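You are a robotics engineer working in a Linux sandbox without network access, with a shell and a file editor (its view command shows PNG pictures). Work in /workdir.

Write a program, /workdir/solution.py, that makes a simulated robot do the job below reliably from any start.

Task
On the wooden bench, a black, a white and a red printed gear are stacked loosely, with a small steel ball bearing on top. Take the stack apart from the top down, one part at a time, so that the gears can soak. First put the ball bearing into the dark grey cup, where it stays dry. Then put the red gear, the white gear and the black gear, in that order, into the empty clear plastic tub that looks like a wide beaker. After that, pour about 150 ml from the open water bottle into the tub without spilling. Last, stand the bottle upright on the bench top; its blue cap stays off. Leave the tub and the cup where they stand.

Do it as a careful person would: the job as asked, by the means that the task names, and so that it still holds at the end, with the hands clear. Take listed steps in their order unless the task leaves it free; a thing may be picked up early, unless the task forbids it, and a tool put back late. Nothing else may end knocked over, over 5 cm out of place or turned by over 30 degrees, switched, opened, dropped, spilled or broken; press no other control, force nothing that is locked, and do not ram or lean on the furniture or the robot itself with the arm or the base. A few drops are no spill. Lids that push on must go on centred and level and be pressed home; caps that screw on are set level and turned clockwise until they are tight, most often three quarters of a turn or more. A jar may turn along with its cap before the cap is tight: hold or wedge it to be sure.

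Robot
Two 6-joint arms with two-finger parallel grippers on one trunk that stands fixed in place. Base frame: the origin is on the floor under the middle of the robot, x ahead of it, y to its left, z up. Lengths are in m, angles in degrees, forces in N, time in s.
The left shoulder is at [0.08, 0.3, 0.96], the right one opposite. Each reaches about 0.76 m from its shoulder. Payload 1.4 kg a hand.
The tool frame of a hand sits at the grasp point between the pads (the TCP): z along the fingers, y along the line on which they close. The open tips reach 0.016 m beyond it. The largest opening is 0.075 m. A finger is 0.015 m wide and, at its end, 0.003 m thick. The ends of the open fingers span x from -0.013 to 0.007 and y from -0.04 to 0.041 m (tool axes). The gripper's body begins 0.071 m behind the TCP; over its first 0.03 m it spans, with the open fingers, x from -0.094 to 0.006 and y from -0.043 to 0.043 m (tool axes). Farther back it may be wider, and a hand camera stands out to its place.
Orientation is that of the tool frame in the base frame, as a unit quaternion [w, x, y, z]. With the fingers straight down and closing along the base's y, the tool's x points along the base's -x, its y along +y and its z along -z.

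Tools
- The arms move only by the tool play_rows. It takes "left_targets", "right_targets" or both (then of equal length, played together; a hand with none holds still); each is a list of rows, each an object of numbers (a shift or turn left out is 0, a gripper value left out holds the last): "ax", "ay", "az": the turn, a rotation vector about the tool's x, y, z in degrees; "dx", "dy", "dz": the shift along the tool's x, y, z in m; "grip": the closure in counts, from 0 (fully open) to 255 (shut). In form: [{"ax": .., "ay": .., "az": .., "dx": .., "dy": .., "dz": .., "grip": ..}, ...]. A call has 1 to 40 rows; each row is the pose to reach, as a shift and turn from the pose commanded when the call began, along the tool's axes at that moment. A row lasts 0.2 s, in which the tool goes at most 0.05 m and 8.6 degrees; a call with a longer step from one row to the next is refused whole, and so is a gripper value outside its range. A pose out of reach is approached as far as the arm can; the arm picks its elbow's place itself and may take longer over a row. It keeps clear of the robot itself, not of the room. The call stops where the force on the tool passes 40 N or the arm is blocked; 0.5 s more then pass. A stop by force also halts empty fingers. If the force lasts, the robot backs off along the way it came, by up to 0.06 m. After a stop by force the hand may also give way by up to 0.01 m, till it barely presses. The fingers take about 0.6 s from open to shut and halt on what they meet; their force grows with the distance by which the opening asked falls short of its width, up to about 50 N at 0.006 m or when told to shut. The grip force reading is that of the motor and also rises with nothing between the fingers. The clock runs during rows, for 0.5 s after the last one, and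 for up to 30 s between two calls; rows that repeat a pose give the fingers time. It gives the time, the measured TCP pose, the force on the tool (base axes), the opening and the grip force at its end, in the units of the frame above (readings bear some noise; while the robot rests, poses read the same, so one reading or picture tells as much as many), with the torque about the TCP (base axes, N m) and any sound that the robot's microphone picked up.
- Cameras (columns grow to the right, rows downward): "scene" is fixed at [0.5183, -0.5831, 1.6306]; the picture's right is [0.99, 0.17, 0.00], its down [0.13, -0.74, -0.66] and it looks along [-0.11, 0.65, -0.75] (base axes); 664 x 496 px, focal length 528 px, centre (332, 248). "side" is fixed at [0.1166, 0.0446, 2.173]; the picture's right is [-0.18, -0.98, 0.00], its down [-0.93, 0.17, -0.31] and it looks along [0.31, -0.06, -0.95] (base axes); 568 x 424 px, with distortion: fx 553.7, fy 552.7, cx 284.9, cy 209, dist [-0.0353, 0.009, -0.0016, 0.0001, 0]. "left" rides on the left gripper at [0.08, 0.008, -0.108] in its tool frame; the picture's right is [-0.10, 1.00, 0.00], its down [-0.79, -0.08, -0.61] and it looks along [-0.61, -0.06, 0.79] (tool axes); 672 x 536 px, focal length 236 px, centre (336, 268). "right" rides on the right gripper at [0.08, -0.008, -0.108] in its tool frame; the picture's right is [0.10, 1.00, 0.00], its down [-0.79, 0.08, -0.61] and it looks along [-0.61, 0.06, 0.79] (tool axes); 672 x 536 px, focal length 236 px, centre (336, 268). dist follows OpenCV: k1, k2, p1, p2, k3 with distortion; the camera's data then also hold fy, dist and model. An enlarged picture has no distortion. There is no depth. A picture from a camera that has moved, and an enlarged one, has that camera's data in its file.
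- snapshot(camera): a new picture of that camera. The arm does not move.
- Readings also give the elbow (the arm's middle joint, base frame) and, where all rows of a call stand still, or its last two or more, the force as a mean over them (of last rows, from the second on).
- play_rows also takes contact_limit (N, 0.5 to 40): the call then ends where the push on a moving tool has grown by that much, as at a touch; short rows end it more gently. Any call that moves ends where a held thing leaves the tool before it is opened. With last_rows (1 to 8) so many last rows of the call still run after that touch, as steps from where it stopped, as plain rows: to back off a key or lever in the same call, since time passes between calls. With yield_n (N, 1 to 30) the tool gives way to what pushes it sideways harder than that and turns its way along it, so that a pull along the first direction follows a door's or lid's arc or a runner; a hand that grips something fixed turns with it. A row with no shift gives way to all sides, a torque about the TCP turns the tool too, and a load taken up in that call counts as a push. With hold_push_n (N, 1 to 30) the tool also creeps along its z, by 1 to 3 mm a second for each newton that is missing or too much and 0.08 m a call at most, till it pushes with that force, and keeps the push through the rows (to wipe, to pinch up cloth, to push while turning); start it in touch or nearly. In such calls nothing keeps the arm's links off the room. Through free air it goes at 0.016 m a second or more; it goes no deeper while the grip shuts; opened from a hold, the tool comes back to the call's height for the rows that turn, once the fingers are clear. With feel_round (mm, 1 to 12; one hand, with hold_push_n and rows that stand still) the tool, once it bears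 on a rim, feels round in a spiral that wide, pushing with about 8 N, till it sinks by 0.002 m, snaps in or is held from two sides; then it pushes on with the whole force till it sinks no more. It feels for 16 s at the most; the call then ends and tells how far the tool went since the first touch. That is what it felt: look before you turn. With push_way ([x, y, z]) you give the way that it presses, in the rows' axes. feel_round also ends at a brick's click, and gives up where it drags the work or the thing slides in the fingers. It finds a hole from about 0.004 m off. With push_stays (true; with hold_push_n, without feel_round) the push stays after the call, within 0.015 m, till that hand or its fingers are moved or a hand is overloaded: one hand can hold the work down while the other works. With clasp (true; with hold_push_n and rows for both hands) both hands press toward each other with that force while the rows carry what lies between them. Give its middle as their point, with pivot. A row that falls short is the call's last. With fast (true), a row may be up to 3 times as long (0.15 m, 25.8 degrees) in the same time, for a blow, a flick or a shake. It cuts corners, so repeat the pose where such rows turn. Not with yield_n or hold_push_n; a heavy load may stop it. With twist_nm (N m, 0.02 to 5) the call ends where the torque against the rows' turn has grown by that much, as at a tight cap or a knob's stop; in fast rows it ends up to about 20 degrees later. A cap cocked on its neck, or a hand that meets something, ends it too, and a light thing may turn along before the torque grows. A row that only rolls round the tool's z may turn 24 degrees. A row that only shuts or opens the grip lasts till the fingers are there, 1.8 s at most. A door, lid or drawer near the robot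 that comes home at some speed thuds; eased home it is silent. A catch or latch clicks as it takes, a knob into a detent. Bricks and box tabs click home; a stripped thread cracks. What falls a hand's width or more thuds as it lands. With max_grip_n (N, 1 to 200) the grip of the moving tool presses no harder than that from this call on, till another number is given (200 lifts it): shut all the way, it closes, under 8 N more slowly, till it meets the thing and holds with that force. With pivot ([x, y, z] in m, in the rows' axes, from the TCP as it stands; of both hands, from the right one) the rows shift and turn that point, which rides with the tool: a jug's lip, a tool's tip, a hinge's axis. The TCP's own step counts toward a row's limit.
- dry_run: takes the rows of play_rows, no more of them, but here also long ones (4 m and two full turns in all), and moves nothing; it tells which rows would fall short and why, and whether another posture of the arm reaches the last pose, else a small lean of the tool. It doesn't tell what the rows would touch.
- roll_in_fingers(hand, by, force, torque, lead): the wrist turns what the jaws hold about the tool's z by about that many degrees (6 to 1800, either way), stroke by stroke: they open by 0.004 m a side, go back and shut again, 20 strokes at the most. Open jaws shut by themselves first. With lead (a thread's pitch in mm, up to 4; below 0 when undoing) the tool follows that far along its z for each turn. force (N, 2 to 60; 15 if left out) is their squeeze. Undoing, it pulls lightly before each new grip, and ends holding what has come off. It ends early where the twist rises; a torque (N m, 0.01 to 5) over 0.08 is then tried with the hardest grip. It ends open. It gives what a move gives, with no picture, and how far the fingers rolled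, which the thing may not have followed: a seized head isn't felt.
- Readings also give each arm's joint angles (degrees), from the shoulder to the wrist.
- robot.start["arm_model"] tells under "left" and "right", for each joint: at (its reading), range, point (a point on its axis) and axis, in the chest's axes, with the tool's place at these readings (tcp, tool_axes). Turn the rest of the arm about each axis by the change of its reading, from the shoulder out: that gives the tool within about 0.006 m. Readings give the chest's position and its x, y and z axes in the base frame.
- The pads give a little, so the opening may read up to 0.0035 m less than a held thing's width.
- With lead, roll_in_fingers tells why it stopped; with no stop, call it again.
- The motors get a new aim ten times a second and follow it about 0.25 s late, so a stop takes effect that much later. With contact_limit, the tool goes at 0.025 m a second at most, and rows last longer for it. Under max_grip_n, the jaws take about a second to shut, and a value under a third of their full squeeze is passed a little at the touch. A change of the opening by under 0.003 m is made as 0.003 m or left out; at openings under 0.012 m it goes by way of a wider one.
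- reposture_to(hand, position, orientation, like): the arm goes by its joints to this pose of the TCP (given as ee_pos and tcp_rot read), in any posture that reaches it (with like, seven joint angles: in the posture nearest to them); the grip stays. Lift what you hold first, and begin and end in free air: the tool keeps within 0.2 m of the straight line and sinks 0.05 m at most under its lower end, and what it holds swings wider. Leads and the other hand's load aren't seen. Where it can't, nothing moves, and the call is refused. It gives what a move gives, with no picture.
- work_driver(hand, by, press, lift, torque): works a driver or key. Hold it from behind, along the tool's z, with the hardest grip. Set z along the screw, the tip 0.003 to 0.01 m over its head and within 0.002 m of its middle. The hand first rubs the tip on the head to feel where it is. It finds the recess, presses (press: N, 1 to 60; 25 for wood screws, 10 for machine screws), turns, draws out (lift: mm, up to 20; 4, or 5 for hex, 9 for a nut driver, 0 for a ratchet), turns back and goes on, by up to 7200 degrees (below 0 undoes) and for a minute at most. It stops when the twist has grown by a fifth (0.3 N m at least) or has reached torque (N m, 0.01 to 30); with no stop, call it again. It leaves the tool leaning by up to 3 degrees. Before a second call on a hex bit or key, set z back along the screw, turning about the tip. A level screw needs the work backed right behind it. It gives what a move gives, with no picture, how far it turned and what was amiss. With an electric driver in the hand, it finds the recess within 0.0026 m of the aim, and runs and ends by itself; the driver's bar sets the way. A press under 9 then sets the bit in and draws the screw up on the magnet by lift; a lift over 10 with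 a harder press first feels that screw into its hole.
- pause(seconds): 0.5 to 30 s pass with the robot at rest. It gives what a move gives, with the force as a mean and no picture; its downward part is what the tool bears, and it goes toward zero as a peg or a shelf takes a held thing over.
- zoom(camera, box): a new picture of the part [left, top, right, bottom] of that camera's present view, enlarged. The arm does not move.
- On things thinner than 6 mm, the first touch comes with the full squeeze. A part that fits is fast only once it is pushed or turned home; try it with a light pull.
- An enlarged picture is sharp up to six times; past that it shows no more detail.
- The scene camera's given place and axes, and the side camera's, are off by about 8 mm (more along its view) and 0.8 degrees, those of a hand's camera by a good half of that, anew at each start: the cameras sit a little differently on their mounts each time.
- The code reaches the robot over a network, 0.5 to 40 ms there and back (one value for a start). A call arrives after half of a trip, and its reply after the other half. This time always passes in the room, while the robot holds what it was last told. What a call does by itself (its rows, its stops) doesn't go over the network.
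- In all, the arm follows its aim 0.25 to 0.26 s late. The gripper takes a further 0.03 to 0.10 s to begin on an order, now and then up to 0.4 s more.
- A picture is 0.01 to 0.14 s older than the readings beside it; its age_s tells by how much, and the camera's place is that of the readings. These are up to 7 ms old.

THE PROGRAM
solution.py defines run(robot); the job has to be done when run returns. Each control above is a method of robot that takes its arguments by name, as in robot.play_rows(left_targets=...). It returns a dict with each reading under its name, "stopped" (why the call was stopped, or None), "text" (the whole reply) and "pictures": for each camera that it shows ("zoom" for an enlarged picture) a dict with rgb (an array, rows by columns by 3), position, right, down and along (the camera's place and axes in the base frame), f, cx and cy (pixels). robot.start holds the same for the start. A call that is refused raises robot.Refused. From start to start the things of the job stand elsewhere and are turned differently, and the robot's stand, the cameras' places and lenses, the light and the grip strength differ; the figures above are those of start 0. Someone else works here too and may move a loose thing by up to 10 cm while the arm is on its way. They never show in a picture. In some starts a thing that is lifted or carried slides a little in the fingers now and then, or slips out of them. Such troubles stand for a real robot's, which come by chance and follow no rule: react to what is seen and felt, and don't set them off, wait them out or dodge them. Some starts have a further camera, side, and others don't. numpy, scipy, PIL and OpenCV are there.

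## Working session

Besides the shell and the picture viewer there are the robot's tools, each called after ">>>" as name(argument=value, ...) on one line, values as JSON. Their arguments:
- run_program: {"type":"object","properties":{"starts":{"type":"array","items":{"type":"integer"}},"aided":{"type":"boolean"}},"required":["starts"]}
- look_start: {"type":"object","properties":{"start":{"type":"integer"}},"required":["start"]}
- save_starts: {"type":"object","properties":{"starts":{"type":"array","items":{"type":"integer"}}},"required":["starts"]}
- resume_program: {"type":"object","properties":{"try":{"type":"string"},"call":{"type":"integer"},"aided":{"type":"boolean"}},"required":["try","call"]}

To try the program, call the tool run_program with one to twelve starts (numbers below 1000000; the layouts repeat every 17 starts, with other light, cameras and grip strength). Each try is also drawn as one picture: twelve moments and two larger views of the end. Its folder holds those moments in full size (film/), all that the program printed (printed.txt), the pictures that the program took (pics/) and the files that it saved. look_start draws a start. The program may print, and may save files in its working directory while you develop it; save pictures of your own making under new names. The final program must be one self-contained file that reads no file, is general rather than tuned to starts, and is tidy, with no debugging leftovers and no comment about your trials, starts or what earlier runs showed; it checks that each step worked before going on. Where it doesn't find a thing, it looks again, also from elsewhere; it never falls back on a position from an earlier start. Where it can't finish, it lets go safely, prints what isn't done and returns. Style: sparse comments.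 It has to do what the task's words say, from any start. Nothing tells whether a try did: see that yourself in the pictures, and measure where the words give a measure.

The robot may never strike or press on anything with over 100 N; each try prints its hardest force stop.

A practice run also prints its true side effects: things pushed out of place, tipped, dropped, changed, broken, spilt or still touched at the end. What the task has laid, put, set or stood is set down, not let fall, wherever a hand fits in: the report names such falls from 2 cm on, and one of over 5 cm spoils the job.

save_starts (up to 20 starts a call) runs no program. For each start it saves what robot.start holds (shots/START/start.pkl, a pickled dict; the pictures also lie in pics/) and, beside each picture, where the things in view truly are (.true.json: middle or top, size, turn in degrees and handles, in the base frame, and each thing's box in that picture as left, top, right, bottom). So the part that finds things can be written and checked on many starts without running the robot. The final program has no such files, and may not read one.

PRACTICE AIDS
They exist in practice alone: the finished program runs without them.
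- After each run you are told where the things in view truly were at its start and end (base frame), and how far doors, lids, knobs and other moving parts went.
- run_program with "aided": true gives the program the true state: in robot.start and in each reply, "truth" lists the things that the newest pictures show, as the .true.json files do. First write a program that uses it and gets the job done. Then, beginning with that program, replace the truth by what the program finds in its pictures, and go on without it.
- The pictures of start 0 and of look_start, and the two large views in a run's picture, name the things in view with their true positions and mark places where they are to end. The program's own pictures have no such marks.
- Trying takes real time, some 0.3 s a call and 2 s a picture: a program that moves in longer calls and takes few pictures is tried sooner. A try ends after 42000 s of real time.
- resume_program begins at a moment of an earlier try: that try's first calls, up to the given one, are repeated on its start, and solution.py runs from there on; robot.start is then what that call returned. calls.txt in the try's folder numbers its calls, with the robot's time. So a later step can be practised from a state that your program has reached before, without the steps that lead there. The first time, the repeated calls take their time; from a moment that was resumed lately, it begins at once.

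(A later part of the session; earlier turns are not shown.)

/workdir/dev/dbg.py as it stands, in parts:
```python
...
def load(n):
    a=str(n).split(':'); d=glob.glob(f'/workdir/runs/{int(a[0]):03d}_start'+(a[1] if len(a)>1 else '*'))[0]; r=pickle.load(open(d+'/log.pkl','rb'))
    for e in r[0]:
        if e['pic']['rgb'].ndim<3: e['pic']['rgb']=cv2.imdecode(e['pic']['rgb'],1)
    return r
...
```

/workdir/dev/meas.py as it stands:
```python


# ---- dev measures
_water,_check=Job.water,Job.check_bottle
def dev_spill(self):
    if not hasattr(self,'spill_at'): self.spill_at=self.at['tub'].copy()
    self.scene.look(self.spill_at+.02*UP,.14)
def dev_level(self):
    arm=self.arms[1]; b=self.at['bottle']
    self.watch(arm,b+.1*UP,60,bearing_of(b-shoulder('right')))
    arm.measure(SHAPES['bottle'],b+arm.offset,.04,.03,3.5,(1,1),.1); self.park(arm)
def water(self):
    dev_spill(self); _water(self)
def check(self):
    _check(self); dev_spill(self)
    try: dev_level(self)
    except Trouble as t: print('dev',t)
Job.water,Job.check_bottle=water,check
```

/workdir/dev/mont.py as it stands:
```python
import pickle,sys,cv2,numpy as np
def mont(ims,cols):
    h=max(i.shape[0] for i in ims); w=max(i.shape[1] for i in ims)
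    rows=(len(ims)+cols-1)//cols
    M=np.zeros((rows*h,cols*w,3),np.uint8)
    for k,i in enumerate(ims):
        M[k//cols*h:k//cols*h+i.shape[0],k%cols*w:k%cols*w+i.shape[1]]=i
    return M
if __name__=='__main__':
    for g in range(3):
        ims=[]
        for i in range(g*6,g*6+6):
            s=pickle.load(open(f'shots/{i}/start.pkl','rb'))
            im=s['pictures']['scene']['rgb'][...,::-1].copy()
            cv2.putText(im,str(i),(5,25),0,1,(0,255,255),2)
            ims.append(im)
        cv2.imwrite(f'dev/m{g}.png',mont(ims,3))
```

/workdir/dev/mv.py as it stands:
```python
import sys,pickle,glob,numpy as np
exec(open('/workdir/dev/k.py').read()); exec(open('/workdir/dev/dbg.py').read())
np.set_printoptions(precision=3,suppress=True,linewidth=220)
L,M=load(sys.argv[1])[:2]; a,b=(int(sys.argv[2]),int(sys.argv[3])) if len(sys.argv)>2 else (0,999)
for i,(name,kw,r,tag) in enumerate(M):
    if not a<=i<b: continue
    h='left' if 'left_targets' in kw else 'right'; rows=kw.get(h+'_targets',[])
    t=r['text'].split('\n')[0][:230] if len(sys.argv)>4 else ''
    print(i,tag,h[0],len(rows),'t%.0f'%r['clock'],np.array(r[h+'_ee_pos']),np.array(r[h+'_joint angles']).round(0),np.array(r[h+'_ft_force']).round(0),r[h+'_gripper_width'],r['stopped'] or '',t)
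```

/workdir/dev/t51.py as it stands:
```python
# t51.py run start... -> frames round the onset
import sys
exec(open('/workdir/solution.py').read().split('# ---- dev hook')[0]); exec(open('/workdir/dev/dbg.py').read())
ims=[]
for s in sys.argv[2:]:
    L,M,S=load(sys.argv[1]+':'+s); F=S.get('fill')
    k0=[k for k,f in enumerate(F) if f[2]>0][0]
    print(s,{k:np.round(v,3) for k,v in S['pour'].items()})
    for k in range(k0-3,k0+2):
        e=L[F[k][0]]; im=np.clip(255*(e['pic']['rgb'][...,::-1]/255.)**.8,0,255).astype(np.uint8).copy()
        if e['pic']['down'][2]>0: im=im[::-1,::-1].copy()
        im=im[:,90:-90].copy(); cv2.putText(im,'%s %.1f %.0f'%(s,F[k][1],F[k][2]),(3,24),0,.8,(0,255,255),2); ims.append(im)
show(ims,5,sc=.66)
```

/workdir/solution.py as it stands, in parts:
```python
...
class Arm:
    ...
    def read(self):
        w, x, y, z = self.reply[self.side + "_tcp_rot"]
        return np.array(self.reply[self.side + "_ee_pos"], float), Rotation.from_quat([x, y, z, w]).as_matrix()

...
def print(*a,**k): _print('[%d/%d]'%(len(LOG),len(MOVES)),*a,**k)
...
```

>>> run_program(starts=[218,219,220,221,222,223,224,225])

```text
start 218: the program ran to its end; ended at 346 s after 192 calls; force stops 0; side effects: water bottle is still touched; picture: runs/030_start218/film.png
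truly, at the start (base frame, m): ball bearing middle [0.59, 0.02, 0.907], turned -90.0 degrees; grey bead cup middle [0.506, 0.149, 0.888], turned -52.0 degrees; red printed gear middle [0.59, 0.02, 0.894], turned -90.0 degrees; clear soak tub middle [0.629, -0.094, 0.888], turned -122.0 degrees; white printed gear middle [0.59, 0.02, 0.874], turned -90.0 degrees; black printed gear middle [0.59, 0.02, 0.857], turned -90.0 degrees; distilled water bottle middle [0.591, -0.259, 0.944], turned -107.0 degrees; finishing bench top top [0.73, 0.16, 0.85], turned -90.0 degrees; lid middle [0.65, -0.33, 0.858], turned -90.0 degrees; support scrap middle [0.745, 0.173, 0.86], turned -97.0 degrees; tools drawer middle [0.673, 0.41, 0.652], slid to 0.0 (shut 0.0, open 0.38); sponge middle [0.78, 0.29, 0.866]; grey printed cover plate middle [0.78, -0.345, 0.86], turned 0.0 degrees; sanding block middle [0.79, -0.24, 0.865], turned -5.0 degrees; yellow scrap tray middle [0.775, 0.165, 0.87], turned 0.0 degrees; support scrap middle [0.775, 0.165, 0.86], turned -88.0 degrees
truly, at the end (base frame, m): ball bearing middle [0.504, 0.149, 0.857], turned -84.0 degrees; grey bead cup middle [0.505, 0.149, 0.888], turned -52.0 degrees; red printed gear middle [0.627, -0.093, 0.864], turned -103.0 degrees; clear soak tub middle [0.62, -0.096, 0.888], turned -121.0 degrees; white printed gear middle [0.626, -0.094, 0.884], turned -83.0 degrees; black printed gear middle [0.619, -0.095, 0.901], turned -86.0 degrees; distilled water bottle middle [0.605, -0.259, 0.944], turned -105.0 degrees; finishing bench top top [0.73, 0.16, 0.85], turned -90.0 degrees; lid middle [0.65, -0.33, 0.858], turned -90.0 degrees; sanding block middle [0.79, -0.24, 0.865], turned -5.0 degrees; grey printed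 cover plate middle [0.78, -0.345, 0.86], turned 0.0 degrees; brass insert of the grey block middle [0.775, -0.13, 0.866], slid to 0.0 (shut 0.0, open 0.006); white filament offcut middle [0.735, -0.41, 0.851], turned -110.0 degrees; grey printed block middle [0.775, -0.13, 0.857], turned -90.0 degrees; brass insert of the green block middle [0.765, -0.05, 0.866], slid to 0.0 (shut 0.0, open 0.006); green printed block middle [0.765, -0.05, 0.857], turned -90.0 degrees
truly, parts that move: tools drawer slides from 0 (shut) to 380 (open) mm: 0 at the start, 0 to 0 on the way, 0 at the end; brass insert of the white block slides from 0 (shut) to 6 (open) mm: 0 at the start, 0 to 0 on the way, 0 at the end; brass insert of the green block slides from 0 (shut) to 6 (open) mm: 0 at the start, 0 to 0 on the way, 0 at the end; brass insert of the grey block slides from 0 (shut) to 6 (open) mm: 0 at the start, 0 to 0 on the way, 0 at the end; insert press switch turns from -35 (shut) to 35 (open) degrees: -35 at the start, -35 to -35 on the way, -35 at the end; dryer dial turns from -35 (shut) to 35 (open) degrees: -35 at the start, -35 to -35 on the way, -35 at the end
[62/112] the right arm was stopped: stopped in row 5 (right hand): the held thing left the tool; the commanded pose is now the measured one
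[62/115] the right arm was stopped: stopped in row 17 (right hand): the arm was blocked; the commanded pose is now the measured one
[62/118] the right arm was stopped: stopped in row 17 (right hand): the arm was blocked; the commanded pose is now the measured one
[62/121] the right arm was stopped: stopped in row 17 (right hand): the arm was blocked; the commanded pose is now the measured one
[62/124] the right arm was stopped: stopped in row 17 (right hand): the arm was blocked; the commanded pose is now the measured one
[62/127] the right arm was stopped: stopped in row 17 (right hand): the arm was blocked; the commanded pose is now the measured one
[62/130] the right arm was stopped: stopped in row 17 (right hand): the arm was blocked; the commanded pose is now the measured one
[62/130] Not done: pour the water; stand the bottle upright
[62/130] cpu 15 clock 346

start 219: the program ran to its end; ended at 450 s after 289 calls; force stops 0; side effects: none; picture: runs/030_start219/film.png
truly, at the start (base frame, m): ball bearing middle [0.54, 0.02, 0.907], turned -90.0 degrees; grey bead cup middle [0.582, 0.138, 0.888], turned 76.0 degrees; red printed gear middle [0.54, 0.02, 0.894], turned -90.0 degrees; clear soak tub middle [0.575, -0.181, 0.888], turned 169.0 degrees; white printed gear middle [0.54, 0.02, 0.874], turned -90.0 degrees; black printed gear middle [0.54, 0.02, 0.857], turned -90.0 degrees; distilled water bottle middle [0.508, -0.308, 0.944], turned 20.0 degrees; finishing bench top top [0.68, 0.16, 0.85], turned -90.0 degrees; lid middle [0.6, -0.33, 0.858], turned -90.0 degrees; support scrap middle [0.695, 0.173, 0.86], turned -97.0 degrees; sponge middle [0.73, 0.29, 0.866]; tools drawer middle [0.623, 0.41, 0.652], slid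 to 0.0 (shut 0.0, open 0.38); yellow scrap tray middle [0.725, 0.165, 0.87], turned 0.0 degrees; support scrap middle [0.725, 0.165, 0.86], turned -88.0 degrees; support scrap middle [0.755, 0.157, 0.86], turned -79.0 degrees; kitchen scale tare button middle [0.714, 0.525, 0.869], slid to -0.0 (shut 0.0, open 0.002)
truly, at the end (base frame, m): ball bearing middle [0.582, 0.139, 0.857], turned -88.0 degrees; grey bead cup middle [0.58, 0.138, 0.888], turned 75.0 degrees; red printed gear middle [0.586, -0.186, 0.864], turned -124.0 degrees; clear soak tub middle [0.57, -0.191, 0.888], turned 171.0 degrees; white printed gear middle [0.557, -0.198, 0.876], turned -132.0 degrees; black printed gear middle [0.556, -0.193, 0.896], turned -103.0 degrees; distilled water bottle middle [0.516, -0.308, 0.944], turned 20.0 degrees; finishing bench top top [0.68, 0.16, 0.85], turned -90.0 degrees; lid middle [0.6, -0.33, 0.858], turned -90.0 degrees; white filament offcut middle [0.685, -0.41, 0.851], turned -110.0 degrees
truly, parts that move: tools drawer slides from 0 (shut) to 380 (open) mm: 0 at the start, 0 to 0 on the way, 0 at the end; kitchen scale tare button slides from 0 (shut) to 2 (open) mm: -0 at the start, -0 to -0 on the way, -0 at the end; brass insert of the green block slides from 0 (shut) to 6 (open) mm: 0 at the start, 0 to 0 on the way, 0 at the end; brass insert of the grey block slides from 0 (shut) to 6 (open) mm: 0 at the start, 0 to 0 on the way, 0 at the end; brass insert of the white block slides from 0 (shut) to 6 (open) mm: 0 at the start, 0 to 0 on the way, 0 at the end; dryer dial turns from -35 (shut) to 35 (open) degrees: -35 at the start, -35 to -35 on the way, -35 at the end
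[24/49] the right hand doesn't come to rest at the red
[101/173] gauge: dry fit 0.26 top 91.4 est 147 read 138
[104/185] Done, with about 138 ml poured.
[104/185] cpu 20 clock 450

start 220: the program ran to its end; ended at 352 s after 242 calls; force stops 0; side effects: none; picture: runs/030_start220/film.png
truly, at the start (base frame, m): ball bearing middle [0.59, 0.02, 0.907], turned -90.0 degrees; grey bead cup middle [0.572, 0.107, 0.888], turned -173.0 degrees; red printed gear middle [0.59, 0.02, 0.894], turned -90.0 degrees; clear soak tub middle [0.518, -0.144, 0.888], turned 104.0 degrees; white printed gear middle [0.59, 0.02, 0.874], turned -90.0 degrees; black printed gear middle [0.59, 0.02, 0.857], turned -90.0 degrees; distilled water bottle middle [0.66, -0.24, 0.944], turned 102.0 degrees; finishing bench top top [0.73, 0.16, 0.85], turned -90.0 degrees; lid middle [0.65, -0.33, 0.858], turned -90.0 degrees; support scrap middle [0.745, 0.173, 0.86], turned -97.0 degrees; tools drawer middle [0.673, 0.41, 0.652], slid to 0.0 (shut 0.0, open 0.38); sponge middle [0.78, 0.29, 0.866]; grey printed cover plate middle [0.78, -0.345, 0.86], turned 0.0 degrees; sanding block middle [0.79, -0.24, 0.865], turned -5.0 degrees; yellow scrap tray middle [0.775, 0.165, 0.87], turned 0.0 degrees; support scrap middle [0.775, 0.165, 0.86], turned -88.0 degrees
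truly, at the end (base frame, m): ball bearing middle [0.574, 0.105, 0.857], turned -127.0 degrees; grey bead cup middle [0.571, 0.108, 0.888], turned -174.0 degrees; red printed gear middle [0.52, -0.146, 0.864], turned -107.0 degrees; clear soak tub middle [0.514, -0.148, 0.888], turned 107.0 degrees; white printed gear middle [0.522, -0.143, 0.884], turned -128.0 degrees; black printed gear middle [0.521, -0.144, 0.901], turned -98.0 degrees; distilled water bottle middle [0.672, -0.24, 0.944], turned 109.0 degrees; finishing bench top top [0.73, 0.16, 0.85], turned -90.0 degrees; lid middle [0.65, -0.33, 0.858], turned -90.0 degrees
truly, parts that move: tools drawer slides from 0 (shut) to 380 (open) mm: 0 at the start, 0 to 0 on the way, 0 at the end; brass insert of the grey block slides from 0 (shut) to 6 (open) mm: 0 at the start, 0 to 0 on the way, 0 at the end; brass insert of the green block slides from 0 (shut) to 6 (open) mm: 0 at the start, 0 to 0 on the way, 0 at the end; brass insert of the white block slides from 0 (shut) to 6 (open) mm: 0 at the start, 0 to 0 on the way, 0 at the end; insert press switch turns from -35 (shut) to 35 (open) degrees: -35 at the start, -35 to -35 on the way, -35 at the end
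[93/137] gauge: dry fit 0.48 top 88.4 est 154 read 152
[95/147] dev no way for the right arm
[95/147] Done, with about 152 ml poured.
[95/147] cpu 19 clock 352

start 221: the program ran to its end; ended at 356 s after 245 calls; force stops 0; side effects: none; picture: runs/030_start221/film.png
truly, at the start (base frame, m): ball bearing middle [0.54, -0.03, 0.907], turned -90.0 degrees; grey bead cup middle [0.502, 0.136, 0.888], turned -101.0 degrees; red printed gear middle [0.54, -0.03, 0.894], turned -90.0 degrees; clear soak tub middle [0.488, -0.242, 0.888], turned 26.0 degrees; white printed gear middle [0.54, -0.03, 0.874], turned -90.0 degrees; black printed gear middle [0.54, -0.03, 0.857], turned -90.0 degrees; distilled water bottle middle [0.635, -0.195, 0.944], turned -22.0 degrees; finishing bench top top [0.68, 0.11, 0.85], turned -90.0 degrees; lid middle [0.6, -0.38, 0.858], turned -90.0 degrees; tools drawer middle [0.623, 0.36, 0.652], slid to 0.0 (shut 0.0, open 0.38); sponge middle [0.73, 0.24, 0.866]; support scrap middle [0.695, 0.123, 0.86], turned -97.0 degrees; kitchen scale tare button middle [0.714, 0.475, 0.869], slid to -0.0 (shut 0.0, open 0.002); yellow scrap tray middle [0.725, 0.115, 0.87], turned 0.0 degrees; support scrap middle [0.725, 0.115, 0.86], turned -88.0 degrees; support scrap middle [0.755, 0.107, 0.86], turned -79.0 degrees
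truly, at the end (base frame, m): ball bearing middle [0.502, 0.137, 0.857], turned -85.0 degrees; grey bead cup middle [0.501, 0.138, 0.888], turned -102.0 degrees; red printed gear middle [0.506, -0.243, 0.864], turned -111.0 degrees; clear soak tub middle [0.494, -0.244, 0.888], turned 26.0 degrees; white printed gear middle [0.506, -0.244, 0.884], turned -113.0 degrees; black printed gear middle [0.502, -0.243, 0.901], turned -113.0 degrees; distilled water bottle middle [0.64, -0.195, 0.944], turned -22.0 degrees; finishing bench top top [0.68, 0.11, 0.85], turned -90.0 degrees; lid middle [0.6, -0.38, 0.858], turned -90.0 degrees
truly, parts that move: tools drawer slides from 0 (shut) to 380 (open) mm: 0 at the start, 0 to 0 on the way, 0 at the end; kitchen scale tare button slides from 0 (shut) to 2 (open) mm: -0 at the start, -0 to -0 on the way, -0 at the end; brass insert of the grey block slides from 0 (shut) to 6 (open) mm: 0 at the start, 0 to 0 on the way, 0 at the end; brass insert of the green block slides from 0 (shut) to 6 (open) mm: 0 at the start, 0 to 0 on the way, 0 at the end; brass insert of the white block slides from 0 (shut) to 6 (open) mm: 0 at the start, 0 to 0 on the way, 0 at the end; insert press switch turns from -35 (shut) to 35 (open) degrees: -35 at the start, -35 to -35 on the way, -35 at the end
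[92/141] gauge: dry fit 0.33 top 88.4 est 150 read 141
[94/151] dev no way for the right arm
[94/151] Done, with about 141 ml poured.
[94/151] cpu 18 clock 356

start 222: the program ran to its end; ended at 407 s after 282 calls; force stops 0; side effects: none; picture: runs/030_start222/film.png
truly, at the start (base frame, m): ball bearing middle [0.54, 0.07, 0.907], turned -90.0 degrees; grey bead cup middle [0.506, 0.191, 0.888], turned 105.0 degrees; red printed gear middle [0.54, 0.07, 0.894], turned -90.0 degrees; clear soak tub middle [0.442, -0.042, 0.888], turned -91.0 degrees; white printed gear middle [0.54, 0.07, 0.874], turned -90.0 degrees; black printed gear middle [0.54, 0.07, 0.857], turned -90.0 degrees; distilled water bottle middle [0.504, -0.189, 0.944], turned 80.0 degrees; finishing bench top top [0.68, 0.21, 0.85], turned -90.0 degrees; lid middle [0.6, -0.28, 0.858], turned -90.0 degrees; support scrap middle [0.695, 0.223, 0.86], turned -97.0 degrees; sponge middle [0.73, 0.34, 0.866]; grey printed cover plate middle [0.73, -0.295, 0.86], turned 0.0 degrees; yellow scrap tray middle [0.725, 0.215, 0.87], turned 0.0 degrees; support scrap middle [0.725, 0.215, 0.86], turned -88.0 degrees; tools drawer middle [0.623, 0.46, 0.652], slid to 0.0 (shut 0.0, open 0.38); sanding block middle [0.74, -0.19, 0.865], turned -5.0 degrees
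truly, at the end (base frame, m): ball bearing middle [0.505, 0.193, 0.857], turned -97.0 degrees; grey bead cup middle [0.506, 0.193, 0.888], turned 104.0 degrees; red printed gear middle [0.453, -0.064, 0.864], turned -99.0 degrees; clear soak tub middle [0.448, -0.048, 0.888], turned -91.0 degrees; white printed gear middle [0.434, -0.051, 0.88], turned -143.0 degrees; black printed gear middle [0.447, -0.034, 0.894], turned -124.0 degrees; distilled water bottle middle [0.51, -0.189, 0.944], turned 83.0 degrees; finishing bench top top [0.68, 0.21, 0.85], turned -90.0 degrees; lid middle [0.6, -0.28, 0.858], turned -90.0 degrees; white filament offcut middle [0.685, -0.36, 0.851], turned -110.0 degrees
truly, parts that move: tools drawer slides from 0 (shut) to 380 (open) mm: 0 at the start, 0 to 0 on the way, 0 at the end; brass insert of the grey block slides from 0 (shut) to 6 (open) mm: 0 at the start, 0 to 0 on the way, 0 at the end; brass insert of the green block slides from 0 (shut) to 6 (open) mm: 0 at the start, 0 to 0 on the way, 0 at the end; brass insert of the white block slides from 0 (shut) to 6 (open) mm: 0 at the start, 0 to 0 on the way, 0 at the end
[108/159] gauge: dry fit 0.42 top 95.6 est 147 read 138
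[111/171] Done, with about 138 ml poured.
[111/171] cpu 21 clock 407

start 223: the program ran to its end; ended at 366 s after 254 calls; force stops 0; side effects: none; picture: runs/030_start223/film.png
truly, at the start (base frame, m): ball bearing middle [0.54, 0.02, 0.907], turned -90.0 degrees; grey bead cup middle [0.513, 0.23, 0.888], turned -148.0 degrees; red printed gear middle [0.54, 0.02, 0.894], turned -90.0 degrees; clear soak tub middle [0.478, -0.169, 0.888], turned -103.0 degrees; white printed gear middle [0.54, 0.02, 0.874], turned -90.0 degrees; black printed gear middle [0.54, 0.02, 0.857], turned -90.0 degrees; distilled water bottle middle [0.588, -0.179, 0.944], turned 171.0 degrees; finishing bench top top [0.68, 0.16, 0.85], turned -90.0 degrees; lid middle [0.6, -0.33, 0.858], turned -90.0 degrees; support scrap middle [0.695, 0.173, 0.86], turned -97.0 degrees; sponge middle [0.73, 0.29, 0.866]; grey printed cover plate middle [0.73, -0.345, 0.86], turned 0.0 degrees; tools drawer middle [0.623, 0.41, 0.652], slid to 0.0 (shut 0.0, open 0.38); sanding block middle [0.74, -0.24, 0.865], turned -5.0 degrees; yellow scrap tray middle [0.725, 0.165, 0.87], turned 0.0 degrees; support scrap middle [0.725, 0.165, 0.86], turned -88.0 degrees
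truly, at the end (base frame, m): ball bearing middle [0.511, 0.232, 0.857], turned -66.0 degrees; grey bead cup middle [0.512, 0.232, 0.888], turned -149.0 degrees; red printed gear middle [0.49, -0.169, 0.864], turned -101.0 degrees; clear soak tub middle [0.475, -0.175, 0.888], turned -98.0 degrees; white printed gear middle [0.46, -0.179, 0.876], turned -113.0 degrees; black printed gear middle [0.463, -0.18, 0.897], turned -101.0 degrees; distilled water bottle middle [0.593, -0.177, 0.944], turned 172.0 degrees; finishing bench top top [0.68, 0.16, 0.85], turned -90.0 degrees; lid middle [0.6, -0.33, 0.858], turned -90.0 degrees
truly, parts that move: tools drawer slides from 0 (shut) to 380 (open) mm: 0 at the start, 0 to 0 on the way, 0 at the end; dryer dial turns from -35 (shut) to 35 (open) degrees: -35 at the start, -35 to -35 on the way, -35 at the end; brass insert of the white block slides from 0 (shut) to 6 (open) mm: 0 at the start, 0 to 0 on the way, 0 at the end; brass insert of the green block slides from 0 (shut) to 6 (open) mm: 0 at the start, 0 to 0 on the way, 0 at the end; brass insert of the grey block slides from 0 (shut) to 6 (open) mm: 0 at the start, 0 to 0 on the way, 0 at the end; insert press switch turns from -35 (shut) to 35 (open) degrees: -35 at the start, -35 to -35 on the way, -35 at the end
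[95/147] gauge: dry fit 0.40 top 91.4 est 146 read 144
[97/157] dev no way for the right arm
[97/157] Done, with about 144 ml poured.
[97/157] cpu 18 clock 366

start 224: the program ran to its end; ended at 375 s after 265 calls; force stops 0; side effects: none; picture: runs/030_start224/film.png
truly, at the start (base frame, m): ball bearing middle [0.54, 0.07, 0.907], turned -90.0 degrees; grey bead cup middle [0.58, 0.168, 0.888], turned 17.0 degrees; red printed gear middle [0.54, 0.07, 0.894], turned -90.0 degrees; clear soak tub middle [0.472, -0.036, 0.888], turned 179.0 degrees; white printed gear middle [0.54, 0.07, 0.874], turned -90.0 degrees; black printed gear middle [0.54, 0.07, 0.857], turned -90.0 degrees; distilled water bottle middle [0.534, -0.18, 0.944], turned -135.0 degrees; finishing bench top top [0.68, 0.21, 0.85], turned -90.0 degrees; lid middle [0.6, -0.28, 0.858], turned -90.0 degrees; support scrap middle [0.695, 0.223, 0.86], turned -97.0 degrees; grey printed cover plate middle [0.73, -0.295, 0.86], turned 0.0 degrees; sponge middle [0.73, 0.34, 0.866]; yellow scrap tray middle [0.725, 0.215, 0.87], turned 0.0 degrees; support scrap middle [0.725, 0.215, 0.86], turned -88.0 degrees; pliers middle [0.718, -0.452, 0.858], turned -82.0 degrees; sanding block middle [0.74, -0.19, 0.865], turned -5.0 degrees
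truly, at the end (base frame, m): ball bearing middle [0.583, 0.168, 0.857], turned -76.0 degrees; grey bead cup middle [0.58, 0.169, 0.888], turned 16.0 degrees; red printed gear middle [0.479, -0.051, 0.869], turned -98.0 degrees; clear soak tub middle [0.476, -0.035, 0.888], turned 179.0 degrees; white printed gear middle [0.473, -0.02, 0.876], turned -112.0 degrees; black printed gear middle [0.466, -0.027, 0.897], turned -125.0 degrees; distilled water bottle middle [0.547, -0.175, 0.944], turned -137.0 degrees; finishing bench top top [0.68, 0.21, 0.85], turned -90.0 degrees; lid middle [0.6, -0.28, 0.858], turned -90.0 degrees
truly, parts that move: dryer dial turns from -35 (shut) to 35 (open) degrees: -35 at the start, -35 to -35 on the way, -35 at the end; brass insert of the white block slides from 0 (shut) to 6 (open) mm: 0 at the start, 0 to 0 on the way, 0 at the end; brass insert of the green block slides from 0 (shut) to 6 (open) mm: 0 at the start, 0 to 0 on the way, 0 at the end; brass insert of the grey block slides from 0 (shut) to 6 (open) mm: 0 at the start, 0 to 0 on the way, 0 at the end; insert press switch turns from -35 (shut) to 35 (open) degrees: -35 at the start, -35 to -35 on the way, -35 at the end
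[95/157] gauge: dry fit 0.45 top 90.8 est 155 read 136
[97/168] dev no way for the right arm
[97/168] Done, with about 136 ml poured.
[97/168] cpu 18 clock 375

start 225: the program ran to its end; ended at 414 s after 296 calls; force stops 0; side effects: none; picture: runs/030_start225/film.png
truly, at the start (base frame, m): ball bearing middle [0.59, 0.02, 0.907], turned -90.0 degrees; grey bead cup middle [0.555, 0.173, 0.888], turned 23.0 degrees; red printed gear middle [0.59, 0.02, 0.894], turned -90.0 degrees; clear soak tub middle [0.566, -0.102, 0.888], turned -158.0 degrees; white printed gear middle [0.59, 0.02, 0.874], turned -90.0 degrees; black printed gear middle [0.59, 0.02, 0.857], turned -90.0 degrees; distilled water bottle middle [0.575, -0.241, 0.944], turned -128.0 degrees; finishing bench top top [0.73, 0.16, 0.85], turned -90.0 degrees; lid middle [0.65, -0.33, 0.858], turned -90.0 degrees; support scrap middle [0.745, 0.173, 0.86], turned -97.0 degrees; tools drawer middle [0.673, 0.41, 0.652], slid to 0.0 (shut 0.0, open 0.38); sponge middle [0.78, 0.29, 0.866]; grey printed cover plate middle [0.78, -0.345, 0.86], turned 0.0 degrees; sanding block middle [0.79, -0.24, 0.865], turned -5.0 degrees; yellow scrap tray middle [0.775, 0.165, 0.87], turned 0.0 degrees; support scrap middle [0.775, 0.165, 0.86], turned -88.0 degrees
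truly, at the end (base frame, m): ball bearing middle [0.558, 0.174, 0.857], turned -76.0 degrees; grey bead cup middle [0.553, 0.176, 0.888], turned 23.0 degrees; red printed gear middle [0.576, -0.109, 0.887], turned -98.0 degrees; clear soak tub middle [0.561, -0.096, 0.888], turned -162.0 degrees; white printed gear middle [0.551, -0.083, 0.878], turned -124.0 degrees; black printed gear middle [0.562, -0.083, 0.908], turned -142.0 degrees; distilled water bottle middle [0.588, -0.238, 0.944], turned -127.0 degrees; finishing bench top top [0.73, 0.16, 0.85], turned -90.0 degrees; lid middle [0.65, -0.33, 0.858], turned -90.0 degrees
truly, parts that move: tools drawer slides from 0 (shut) to 380 (open) mm: 0 at the start, 0 to 0 on the way, 0 at the end; brass insert of the green block slides from 0 (shut) to 6 (open) mm: 0 at the start, 0 to 0 on the way, 0 at the end; brass insert of the white block slides from 0 (shut) to 6 (open) mm: 0 at the start, 0 to 0 on the way, 0 at the end; brass insert of the grey block slides from 0 (shut) to 6 (open) mm: 0 at the start, 0 to 0 on the way, 0 at the end
[112/171] gauge: dry fit 0.41 top 106.4 est 146 read 146
[114/182] dev no way for the right arm
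[114/182] Done, with about 146 ml poured.
[114/182] cpu 20 clock 414
```

```bash
cd /workdir/dev
python3 mv.py 30:218 104 122 1 | cut -c1-330; python3 lm.py 30:218 50 70
```

```text
104 take_bottle  r 13 t273 [ 0.504 -0.264  0.984] [  5.  -2.   0. 131. -16.  90.   0.] [ 1. -1.  1.] 0.0749  clock: 273.0
105 take_bottle  r 12 t276 [ 0.522 -0.261  0.964] [  5.   4.   0. 132. -27.  90.   1.] [-1.  1. -1.] 0.0749  clock: 276.1
106 take_bottle  r 11 t279 [ 0.542 -0.26   0.961] [  4.   9.   0. 128. -28.  89.   1.] [-0. -1. -0.] 0.0749  clock: 278.9
107 take_bottle  r 11 t282 [ 0.562 -0.259  0.957] [  4.  13.   0. 124. -28.  89.   1.] [ 1. -0.  1.] 0.0749  clock: 281.8
108 take_bottle  r 12 t285 [ 0.593 -0.259  0.951] [  4.  20.   0. 116. -27.  89.   1.] [-6. -0. -2.] 0.0749  clock: 284.8
109 take_bottle bottle r 1 t286 [ 0.593 -0.259  0.952] [  4.  20.   0. 116. -27.  89.   1.] [ 0. -0.  0.] 0.0612  clock: 286.5
110 take_bottle  r 5 t288 [ 0.579 -0.259  0.955] [  4.  17.   0. 114. -15.  89.   1.] [ 0. -1. -7.] 0.0612  clock: 288.0
111 take_bottle  r 5 t291 [ 0.604 -0.259  1.03 ] [  4.  14.   0. 110. -21.  89.   1.] [-0.  0.  1.] 0.0277 stopped in row 5 (right hand): the held thing left the tool; the commanded pose is now the measured one clock: 291.3
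112 recover  r 1 t292 [ 0.604 -0.259  1.031] [  4.  14.   0. 110. -21.  89.   1.] [-0. -0. -0.] 0.0277  clock: 292.0
113 set_down bottle r 15 t296 [ 0.611 -0.259  1.028] [  4.  16.   0. 113. -32.  89.   1.] [-2.  0.  7.] 0.0277  clock: 295.5
114 set_down bottle r 17 t300 [ 0.612 -0.259  1.032] [  4.  16.   0. 113. -32.  89.   1.] [-0. -1.  2.] 0.0274 stopped in row 17 (right hand): the arm was blocked; the commanded pose is now the measured one clock: 299.9
115 recover  r 1 t301 [ 0.612 -0.259  1.032] [  4.  16.   0. 113. -32.  89.   1.] [-1.  0.  1.] 0.0274  clock: 300.6
116 set_down bottle r 18 t305 [ 0.609 -0.259  1.027] [  4.  16.   0. 113. -30.  89.   1.] [-2.  0.  7.] 0.0274  clock: 304.7
117 set_down bottle r 17 t309 [ 0.611 -0.259  1.032] [  4.  16.   0. 113. -32.  89.   1.] [-1. -0.  2.] 0.0274 stopped in row 17 (right hand): the arm was blocked; the commanded pose is now the measured one clock: 309.1
118 recover  r 1 t310 [ 0.611 -0.259  1.032] [  4.  16.   0. 113. -32.  89.   1.] [-1. -1.  1.] 0.0274  clock: 309.9
119 set_down bottle r 18 t314 [ 0.61  -0.259  1.027] [  4.  16.   0. 113. -30.  89.   1.] [ 0. -0.  9.] 0.0274  clock: 314.0
120 set_down bottle r 17 t318 [ 0.611 -0.259  1.031] [  4.  16.   0. 113. -32.  89.   1.] [-1. -0.  1.] 0.0274 stopped in row 17 (right hand): the arm was blocked; the commanded pose is now the measured one clock: 318.4
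121 recover  r 1 t319 [ 0.611 -0.259  1.031] [  4.  16.   0. 113. -32.  89.   1.] [-1. -0. -1.] 0.0274  clock: 319.1
| 50 r:come_over tub 28 | 51 r:see_pile black 33(8) | 52 r:see_held black 36 | 53 r:see_pile black 45 | 54 s:dev_spill  - | 55 s:find cup 32 | 56 s:find tub 44(12) | 57 s:find bottle 41(10) | 58 r:take_bottle bottle 32(8) 30 31 26 
```

View /workdir/runs/030_start218/film.png

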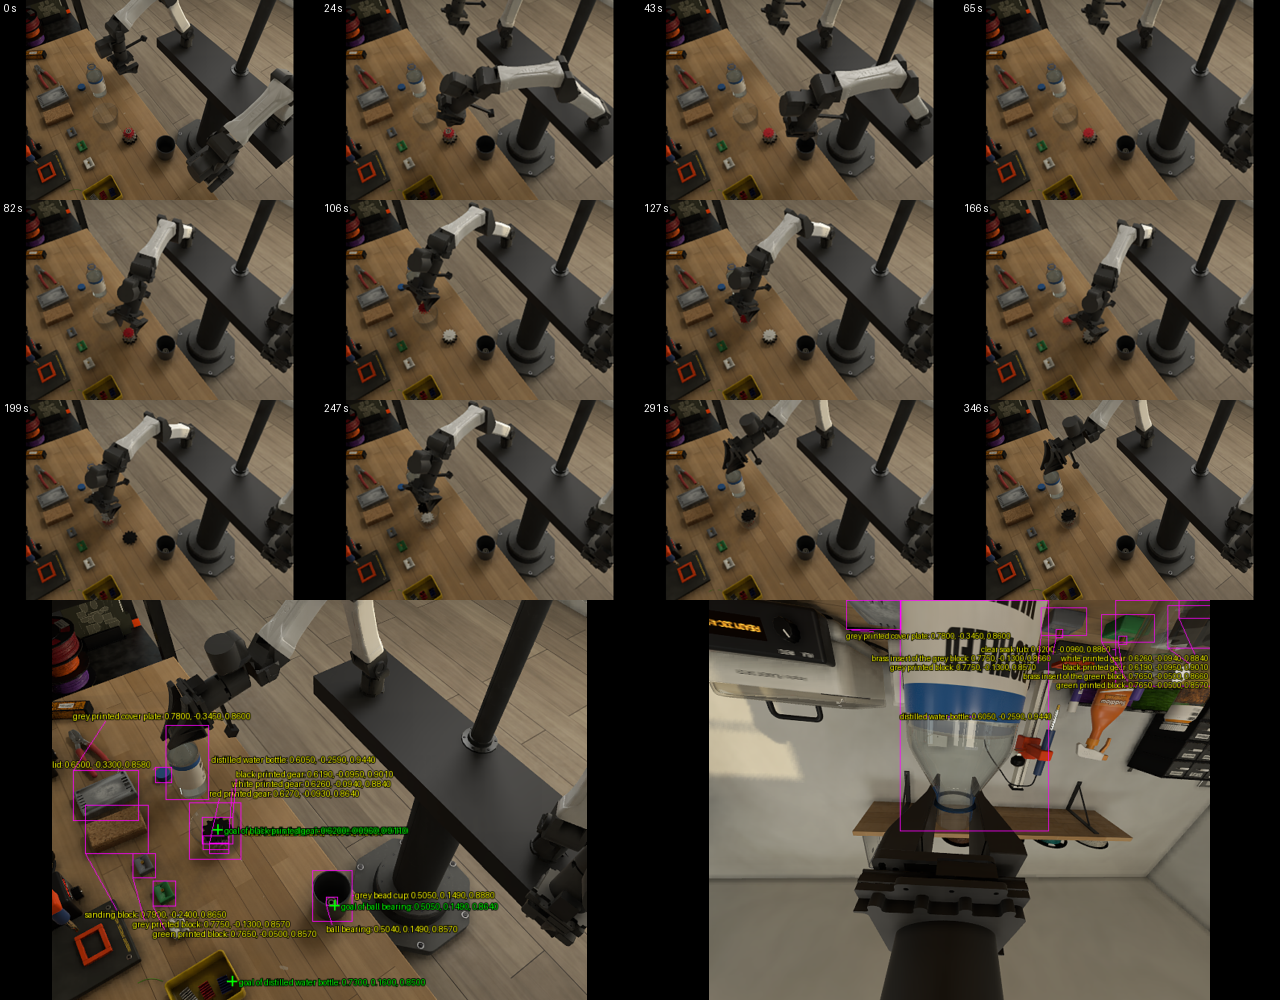

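```bash
cd /workdir/dev; python3 t50.py 30 225 224; python3 - <<'E'
exec(open('/workdir/solution.py').read().split('# ---- dev measures')[0]); exec(open('/workdir/dev/dbg.py').read())
np.set_printoptions(precision=0,suppress=True,linewidth=200)
for s in range(219,226):
    L,M,S=load('30:%d'%s); F=S['fill']
    print(s,[(i,f[0],round(f[4],2),(f[2]-f[1])*1000,round(np.degrees(np.arccos(f[3][2,2])))) for i,e in enumerate(L) if e['tag'].startswith('aim') for f in e['fits']],[ (f[1]) for f in F if f[2]>0][0])
E
python3 mv.py 30:219 30 52 | cut -c1-150
```

```text
224 74.0:0 74.0:0 75.2:0 76.4:0 77.6:0 78.8:0 80.0:0 81.2:0 82.4:0 83.0:0 83.6:10 84.2:20 84.8:31 85.4:41 86.0:51 86.6:61 87.2:72 87.8:84 88.4:95 89.0:107 89.6:119 90.2:129 90.8:141 80.8:155 80.8:155 80.8:155
225 74.0:0 74.0:0 75.2:0 76.4:0 77.6:0 78.8:0 80.0:0 81.2:0 82.4:0 83.6:0 84.8:0 86.0:0 87.2:0 88.4:0 89.6:0 90.8:0 92.0:0 93.2:0 94.4:0 95.6:0 96.8:0 98.0:0 98.6:0 99.2:10 99.8:20 100.4:31 101.0:41 101.6:51 102.2:61 102.8:71 103.4:82 104.0:92 104.6:102 105.2:112 105.8:122 106.4:133 96.4:146 96.4:146 96.4:146
219 [(72, 'neck', 0.32, array([-8., -2.,  7.]), 39), (73, 'neck', 0.2, array([-2.,  9.,  2.]), 52), (74, 'collar', 0.25, array([ 1.,  0., -1.]), 64)] 84.80000000000001
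220 [(64, 'neck', 0.18, array([ -2., -11.,   8.]), 35), (65, 'neck', 0.26, array([ 1., -2., -0.]), 51), (66, 'collar', 0.2, array([ 3., -8., -4.]), 64)] 78.8
221 [(64, 'neck', 0.17, array([-6., -2.,  1.]), 40), (65, 'neck', 0.15, array([-0.,  0.,  1.]), 52), (66, 'collar', 0.29, array([1., 2., 4.]), 66)] 80.0
222 [(75, 'neck', 0.31, array([ 2.,  5., -7.]), 43), (76, 'neck', 0.28, array([-1., -1.,  5.]), 49), (77, 'collar', 0.15, array([ 2., -3., -2.]), 63)] 88.40000000000002
223 [(66, 'neck', 0.21, array([ 5.,  7., -2.]), 41), (67, 'neck', 0.26, array([-1.,  8.,  2.]), 53), (68, 'collar', 0.26, array([-0., -1.,  2.]), 66)] 84.80000000000001
224 [(66, 'neck', 0.3, array([-3.,  7., -0.]), 41), (67, 'neck', 0.27, array([-1.,  9.,  3.]), 53), (68, 'collar', 0.2, array([ 2., -7., -3.]), 63)] 83.60000000000001
225 [(70, 'neck', 0.27, array([-0.,  7., -1.]), 44), (71, 'neck', 0.23, array([-5.,  8.,  4.]), 53), (72, 'collar', 0.14, array([ 11., -15.,  -7.]), 65)] 99.20000000000005
30 take red r 24 t80 [0.535 0.005 0.969] [33. 49.  0. 42. 55. 91.  0.] [6. 2. 3.] 0.068  
31 take red r 12 t84 [0.532 0.028 0.956] [35. 51.  0. 41. 52. 92.  2.] [-2. -1. -1.] 0.068  
32 take red r 10 t86 [0.53  0.027 0.953] [35. 51.  0. 42. 53. 92.  2.] [ 0. -0.  0.] 0.068  
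33 take red r 11 t89 [0.533 0.027 0.929] [35. 50.  0. 48. 47. 92.  2.] [-2. -2. -0.] 0.068  
34 take red r 10 t91 [0.534 0.026 0.93 ] [35. 50.  0. 48. 47. 92.  2.] [ 0. -1.  0.] 0.068  
35 take red r 10 t94 [0.534 0.026 0.931] [35. 50.  0. 48. 46. 92.  2.] [-0. -0. -0.] 0.068  
36 take red r 11 t97 [0.536 0.029 0.921] [35. 50.  0. 50. 44. 92.  2.] [2. 1. 1.] 0.068  
37 take red r 10 t99 [0.534 0.027 0.912] [35. 51.  0. 51. 44. 92.  2.] [ 1.  1. -0.] 0.068  
38 take red r 10 t102 [0.534 0.028 0.919] [35. 50.  0. 50. 44. 92.  2.] [2. 1. 1.] 0.068  
39 take red r 10 t104 [0.535 0.029 0.917] [35. 50.  0. 51. 43. 92.  2.] [3. 3. 1.] 0.068  
40 take red r 10 t107 [0.533 0.028 0.912] [35. 50.  0. 52. 43. 92.  2.] [6. 5. 1.] 0.068  
41 take red r 10 t110 [0.533 0.028 0.918] [35. 50.  0. 52. 44. 92.  2.] [4. 3. 2.] 0.068  
42 take red r 10 t112 [0.535 0.027 0.915] [35. 50.  0. 52. 43. 91.  2.] [4. 3. 2.] 0.068  
43 take red r 10 t114 [0.534 0.028 0.92 ] [35. 50.  0. 51. 44. 92.  2.] [ 0. -0.  0.] 0.068  
44 take red r 10 t117 [0.532 0.028 0.913] [35. 50.  0. 52. 43. 92.  2.] [ 4.  4. -0.] 0.068  
45 take red r 10 t120 [0.533 0.026 0.912] [35. 50.  0. 53. 43. 92.  2.] [-2. -2. -1.] 0.068  
46 take red r 10 t122 [0.535 0.028 0.922] [35. 50.  0. 51. 44. 92.  2.] [ 1.  1. -0.] 0.068  
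47 take red r 10 t125 [0.535 0.03  0.926] [35. 50.  0. 50. 44. 91.  2.] [2. 0. 1.] 0.068  
48 take red r 11 t127 [0.533 0.026 0.911] [35. 50.  0. 53. 43. 92.  2.] [-1. -1. -1.] 0.068  
49 park  r 7 t129 [0.525 0.023 0.985] [35. 49.  0. 37. 58. 92.  2.] [-7. -6. -3.] 0.068  
50 park  r 23 t135 [ 0.281 -0.399  1.005] [-25. -15.   0. 111.  64.  84. -14.] [ 4. -0.  3.] 0.068  
51 take red r 1 t136 [ 0.281 -0.399  1.005] [-25. -15.   0. 111.  64.  84. -14.] [ 2. -0.  2.] 0.068  
```

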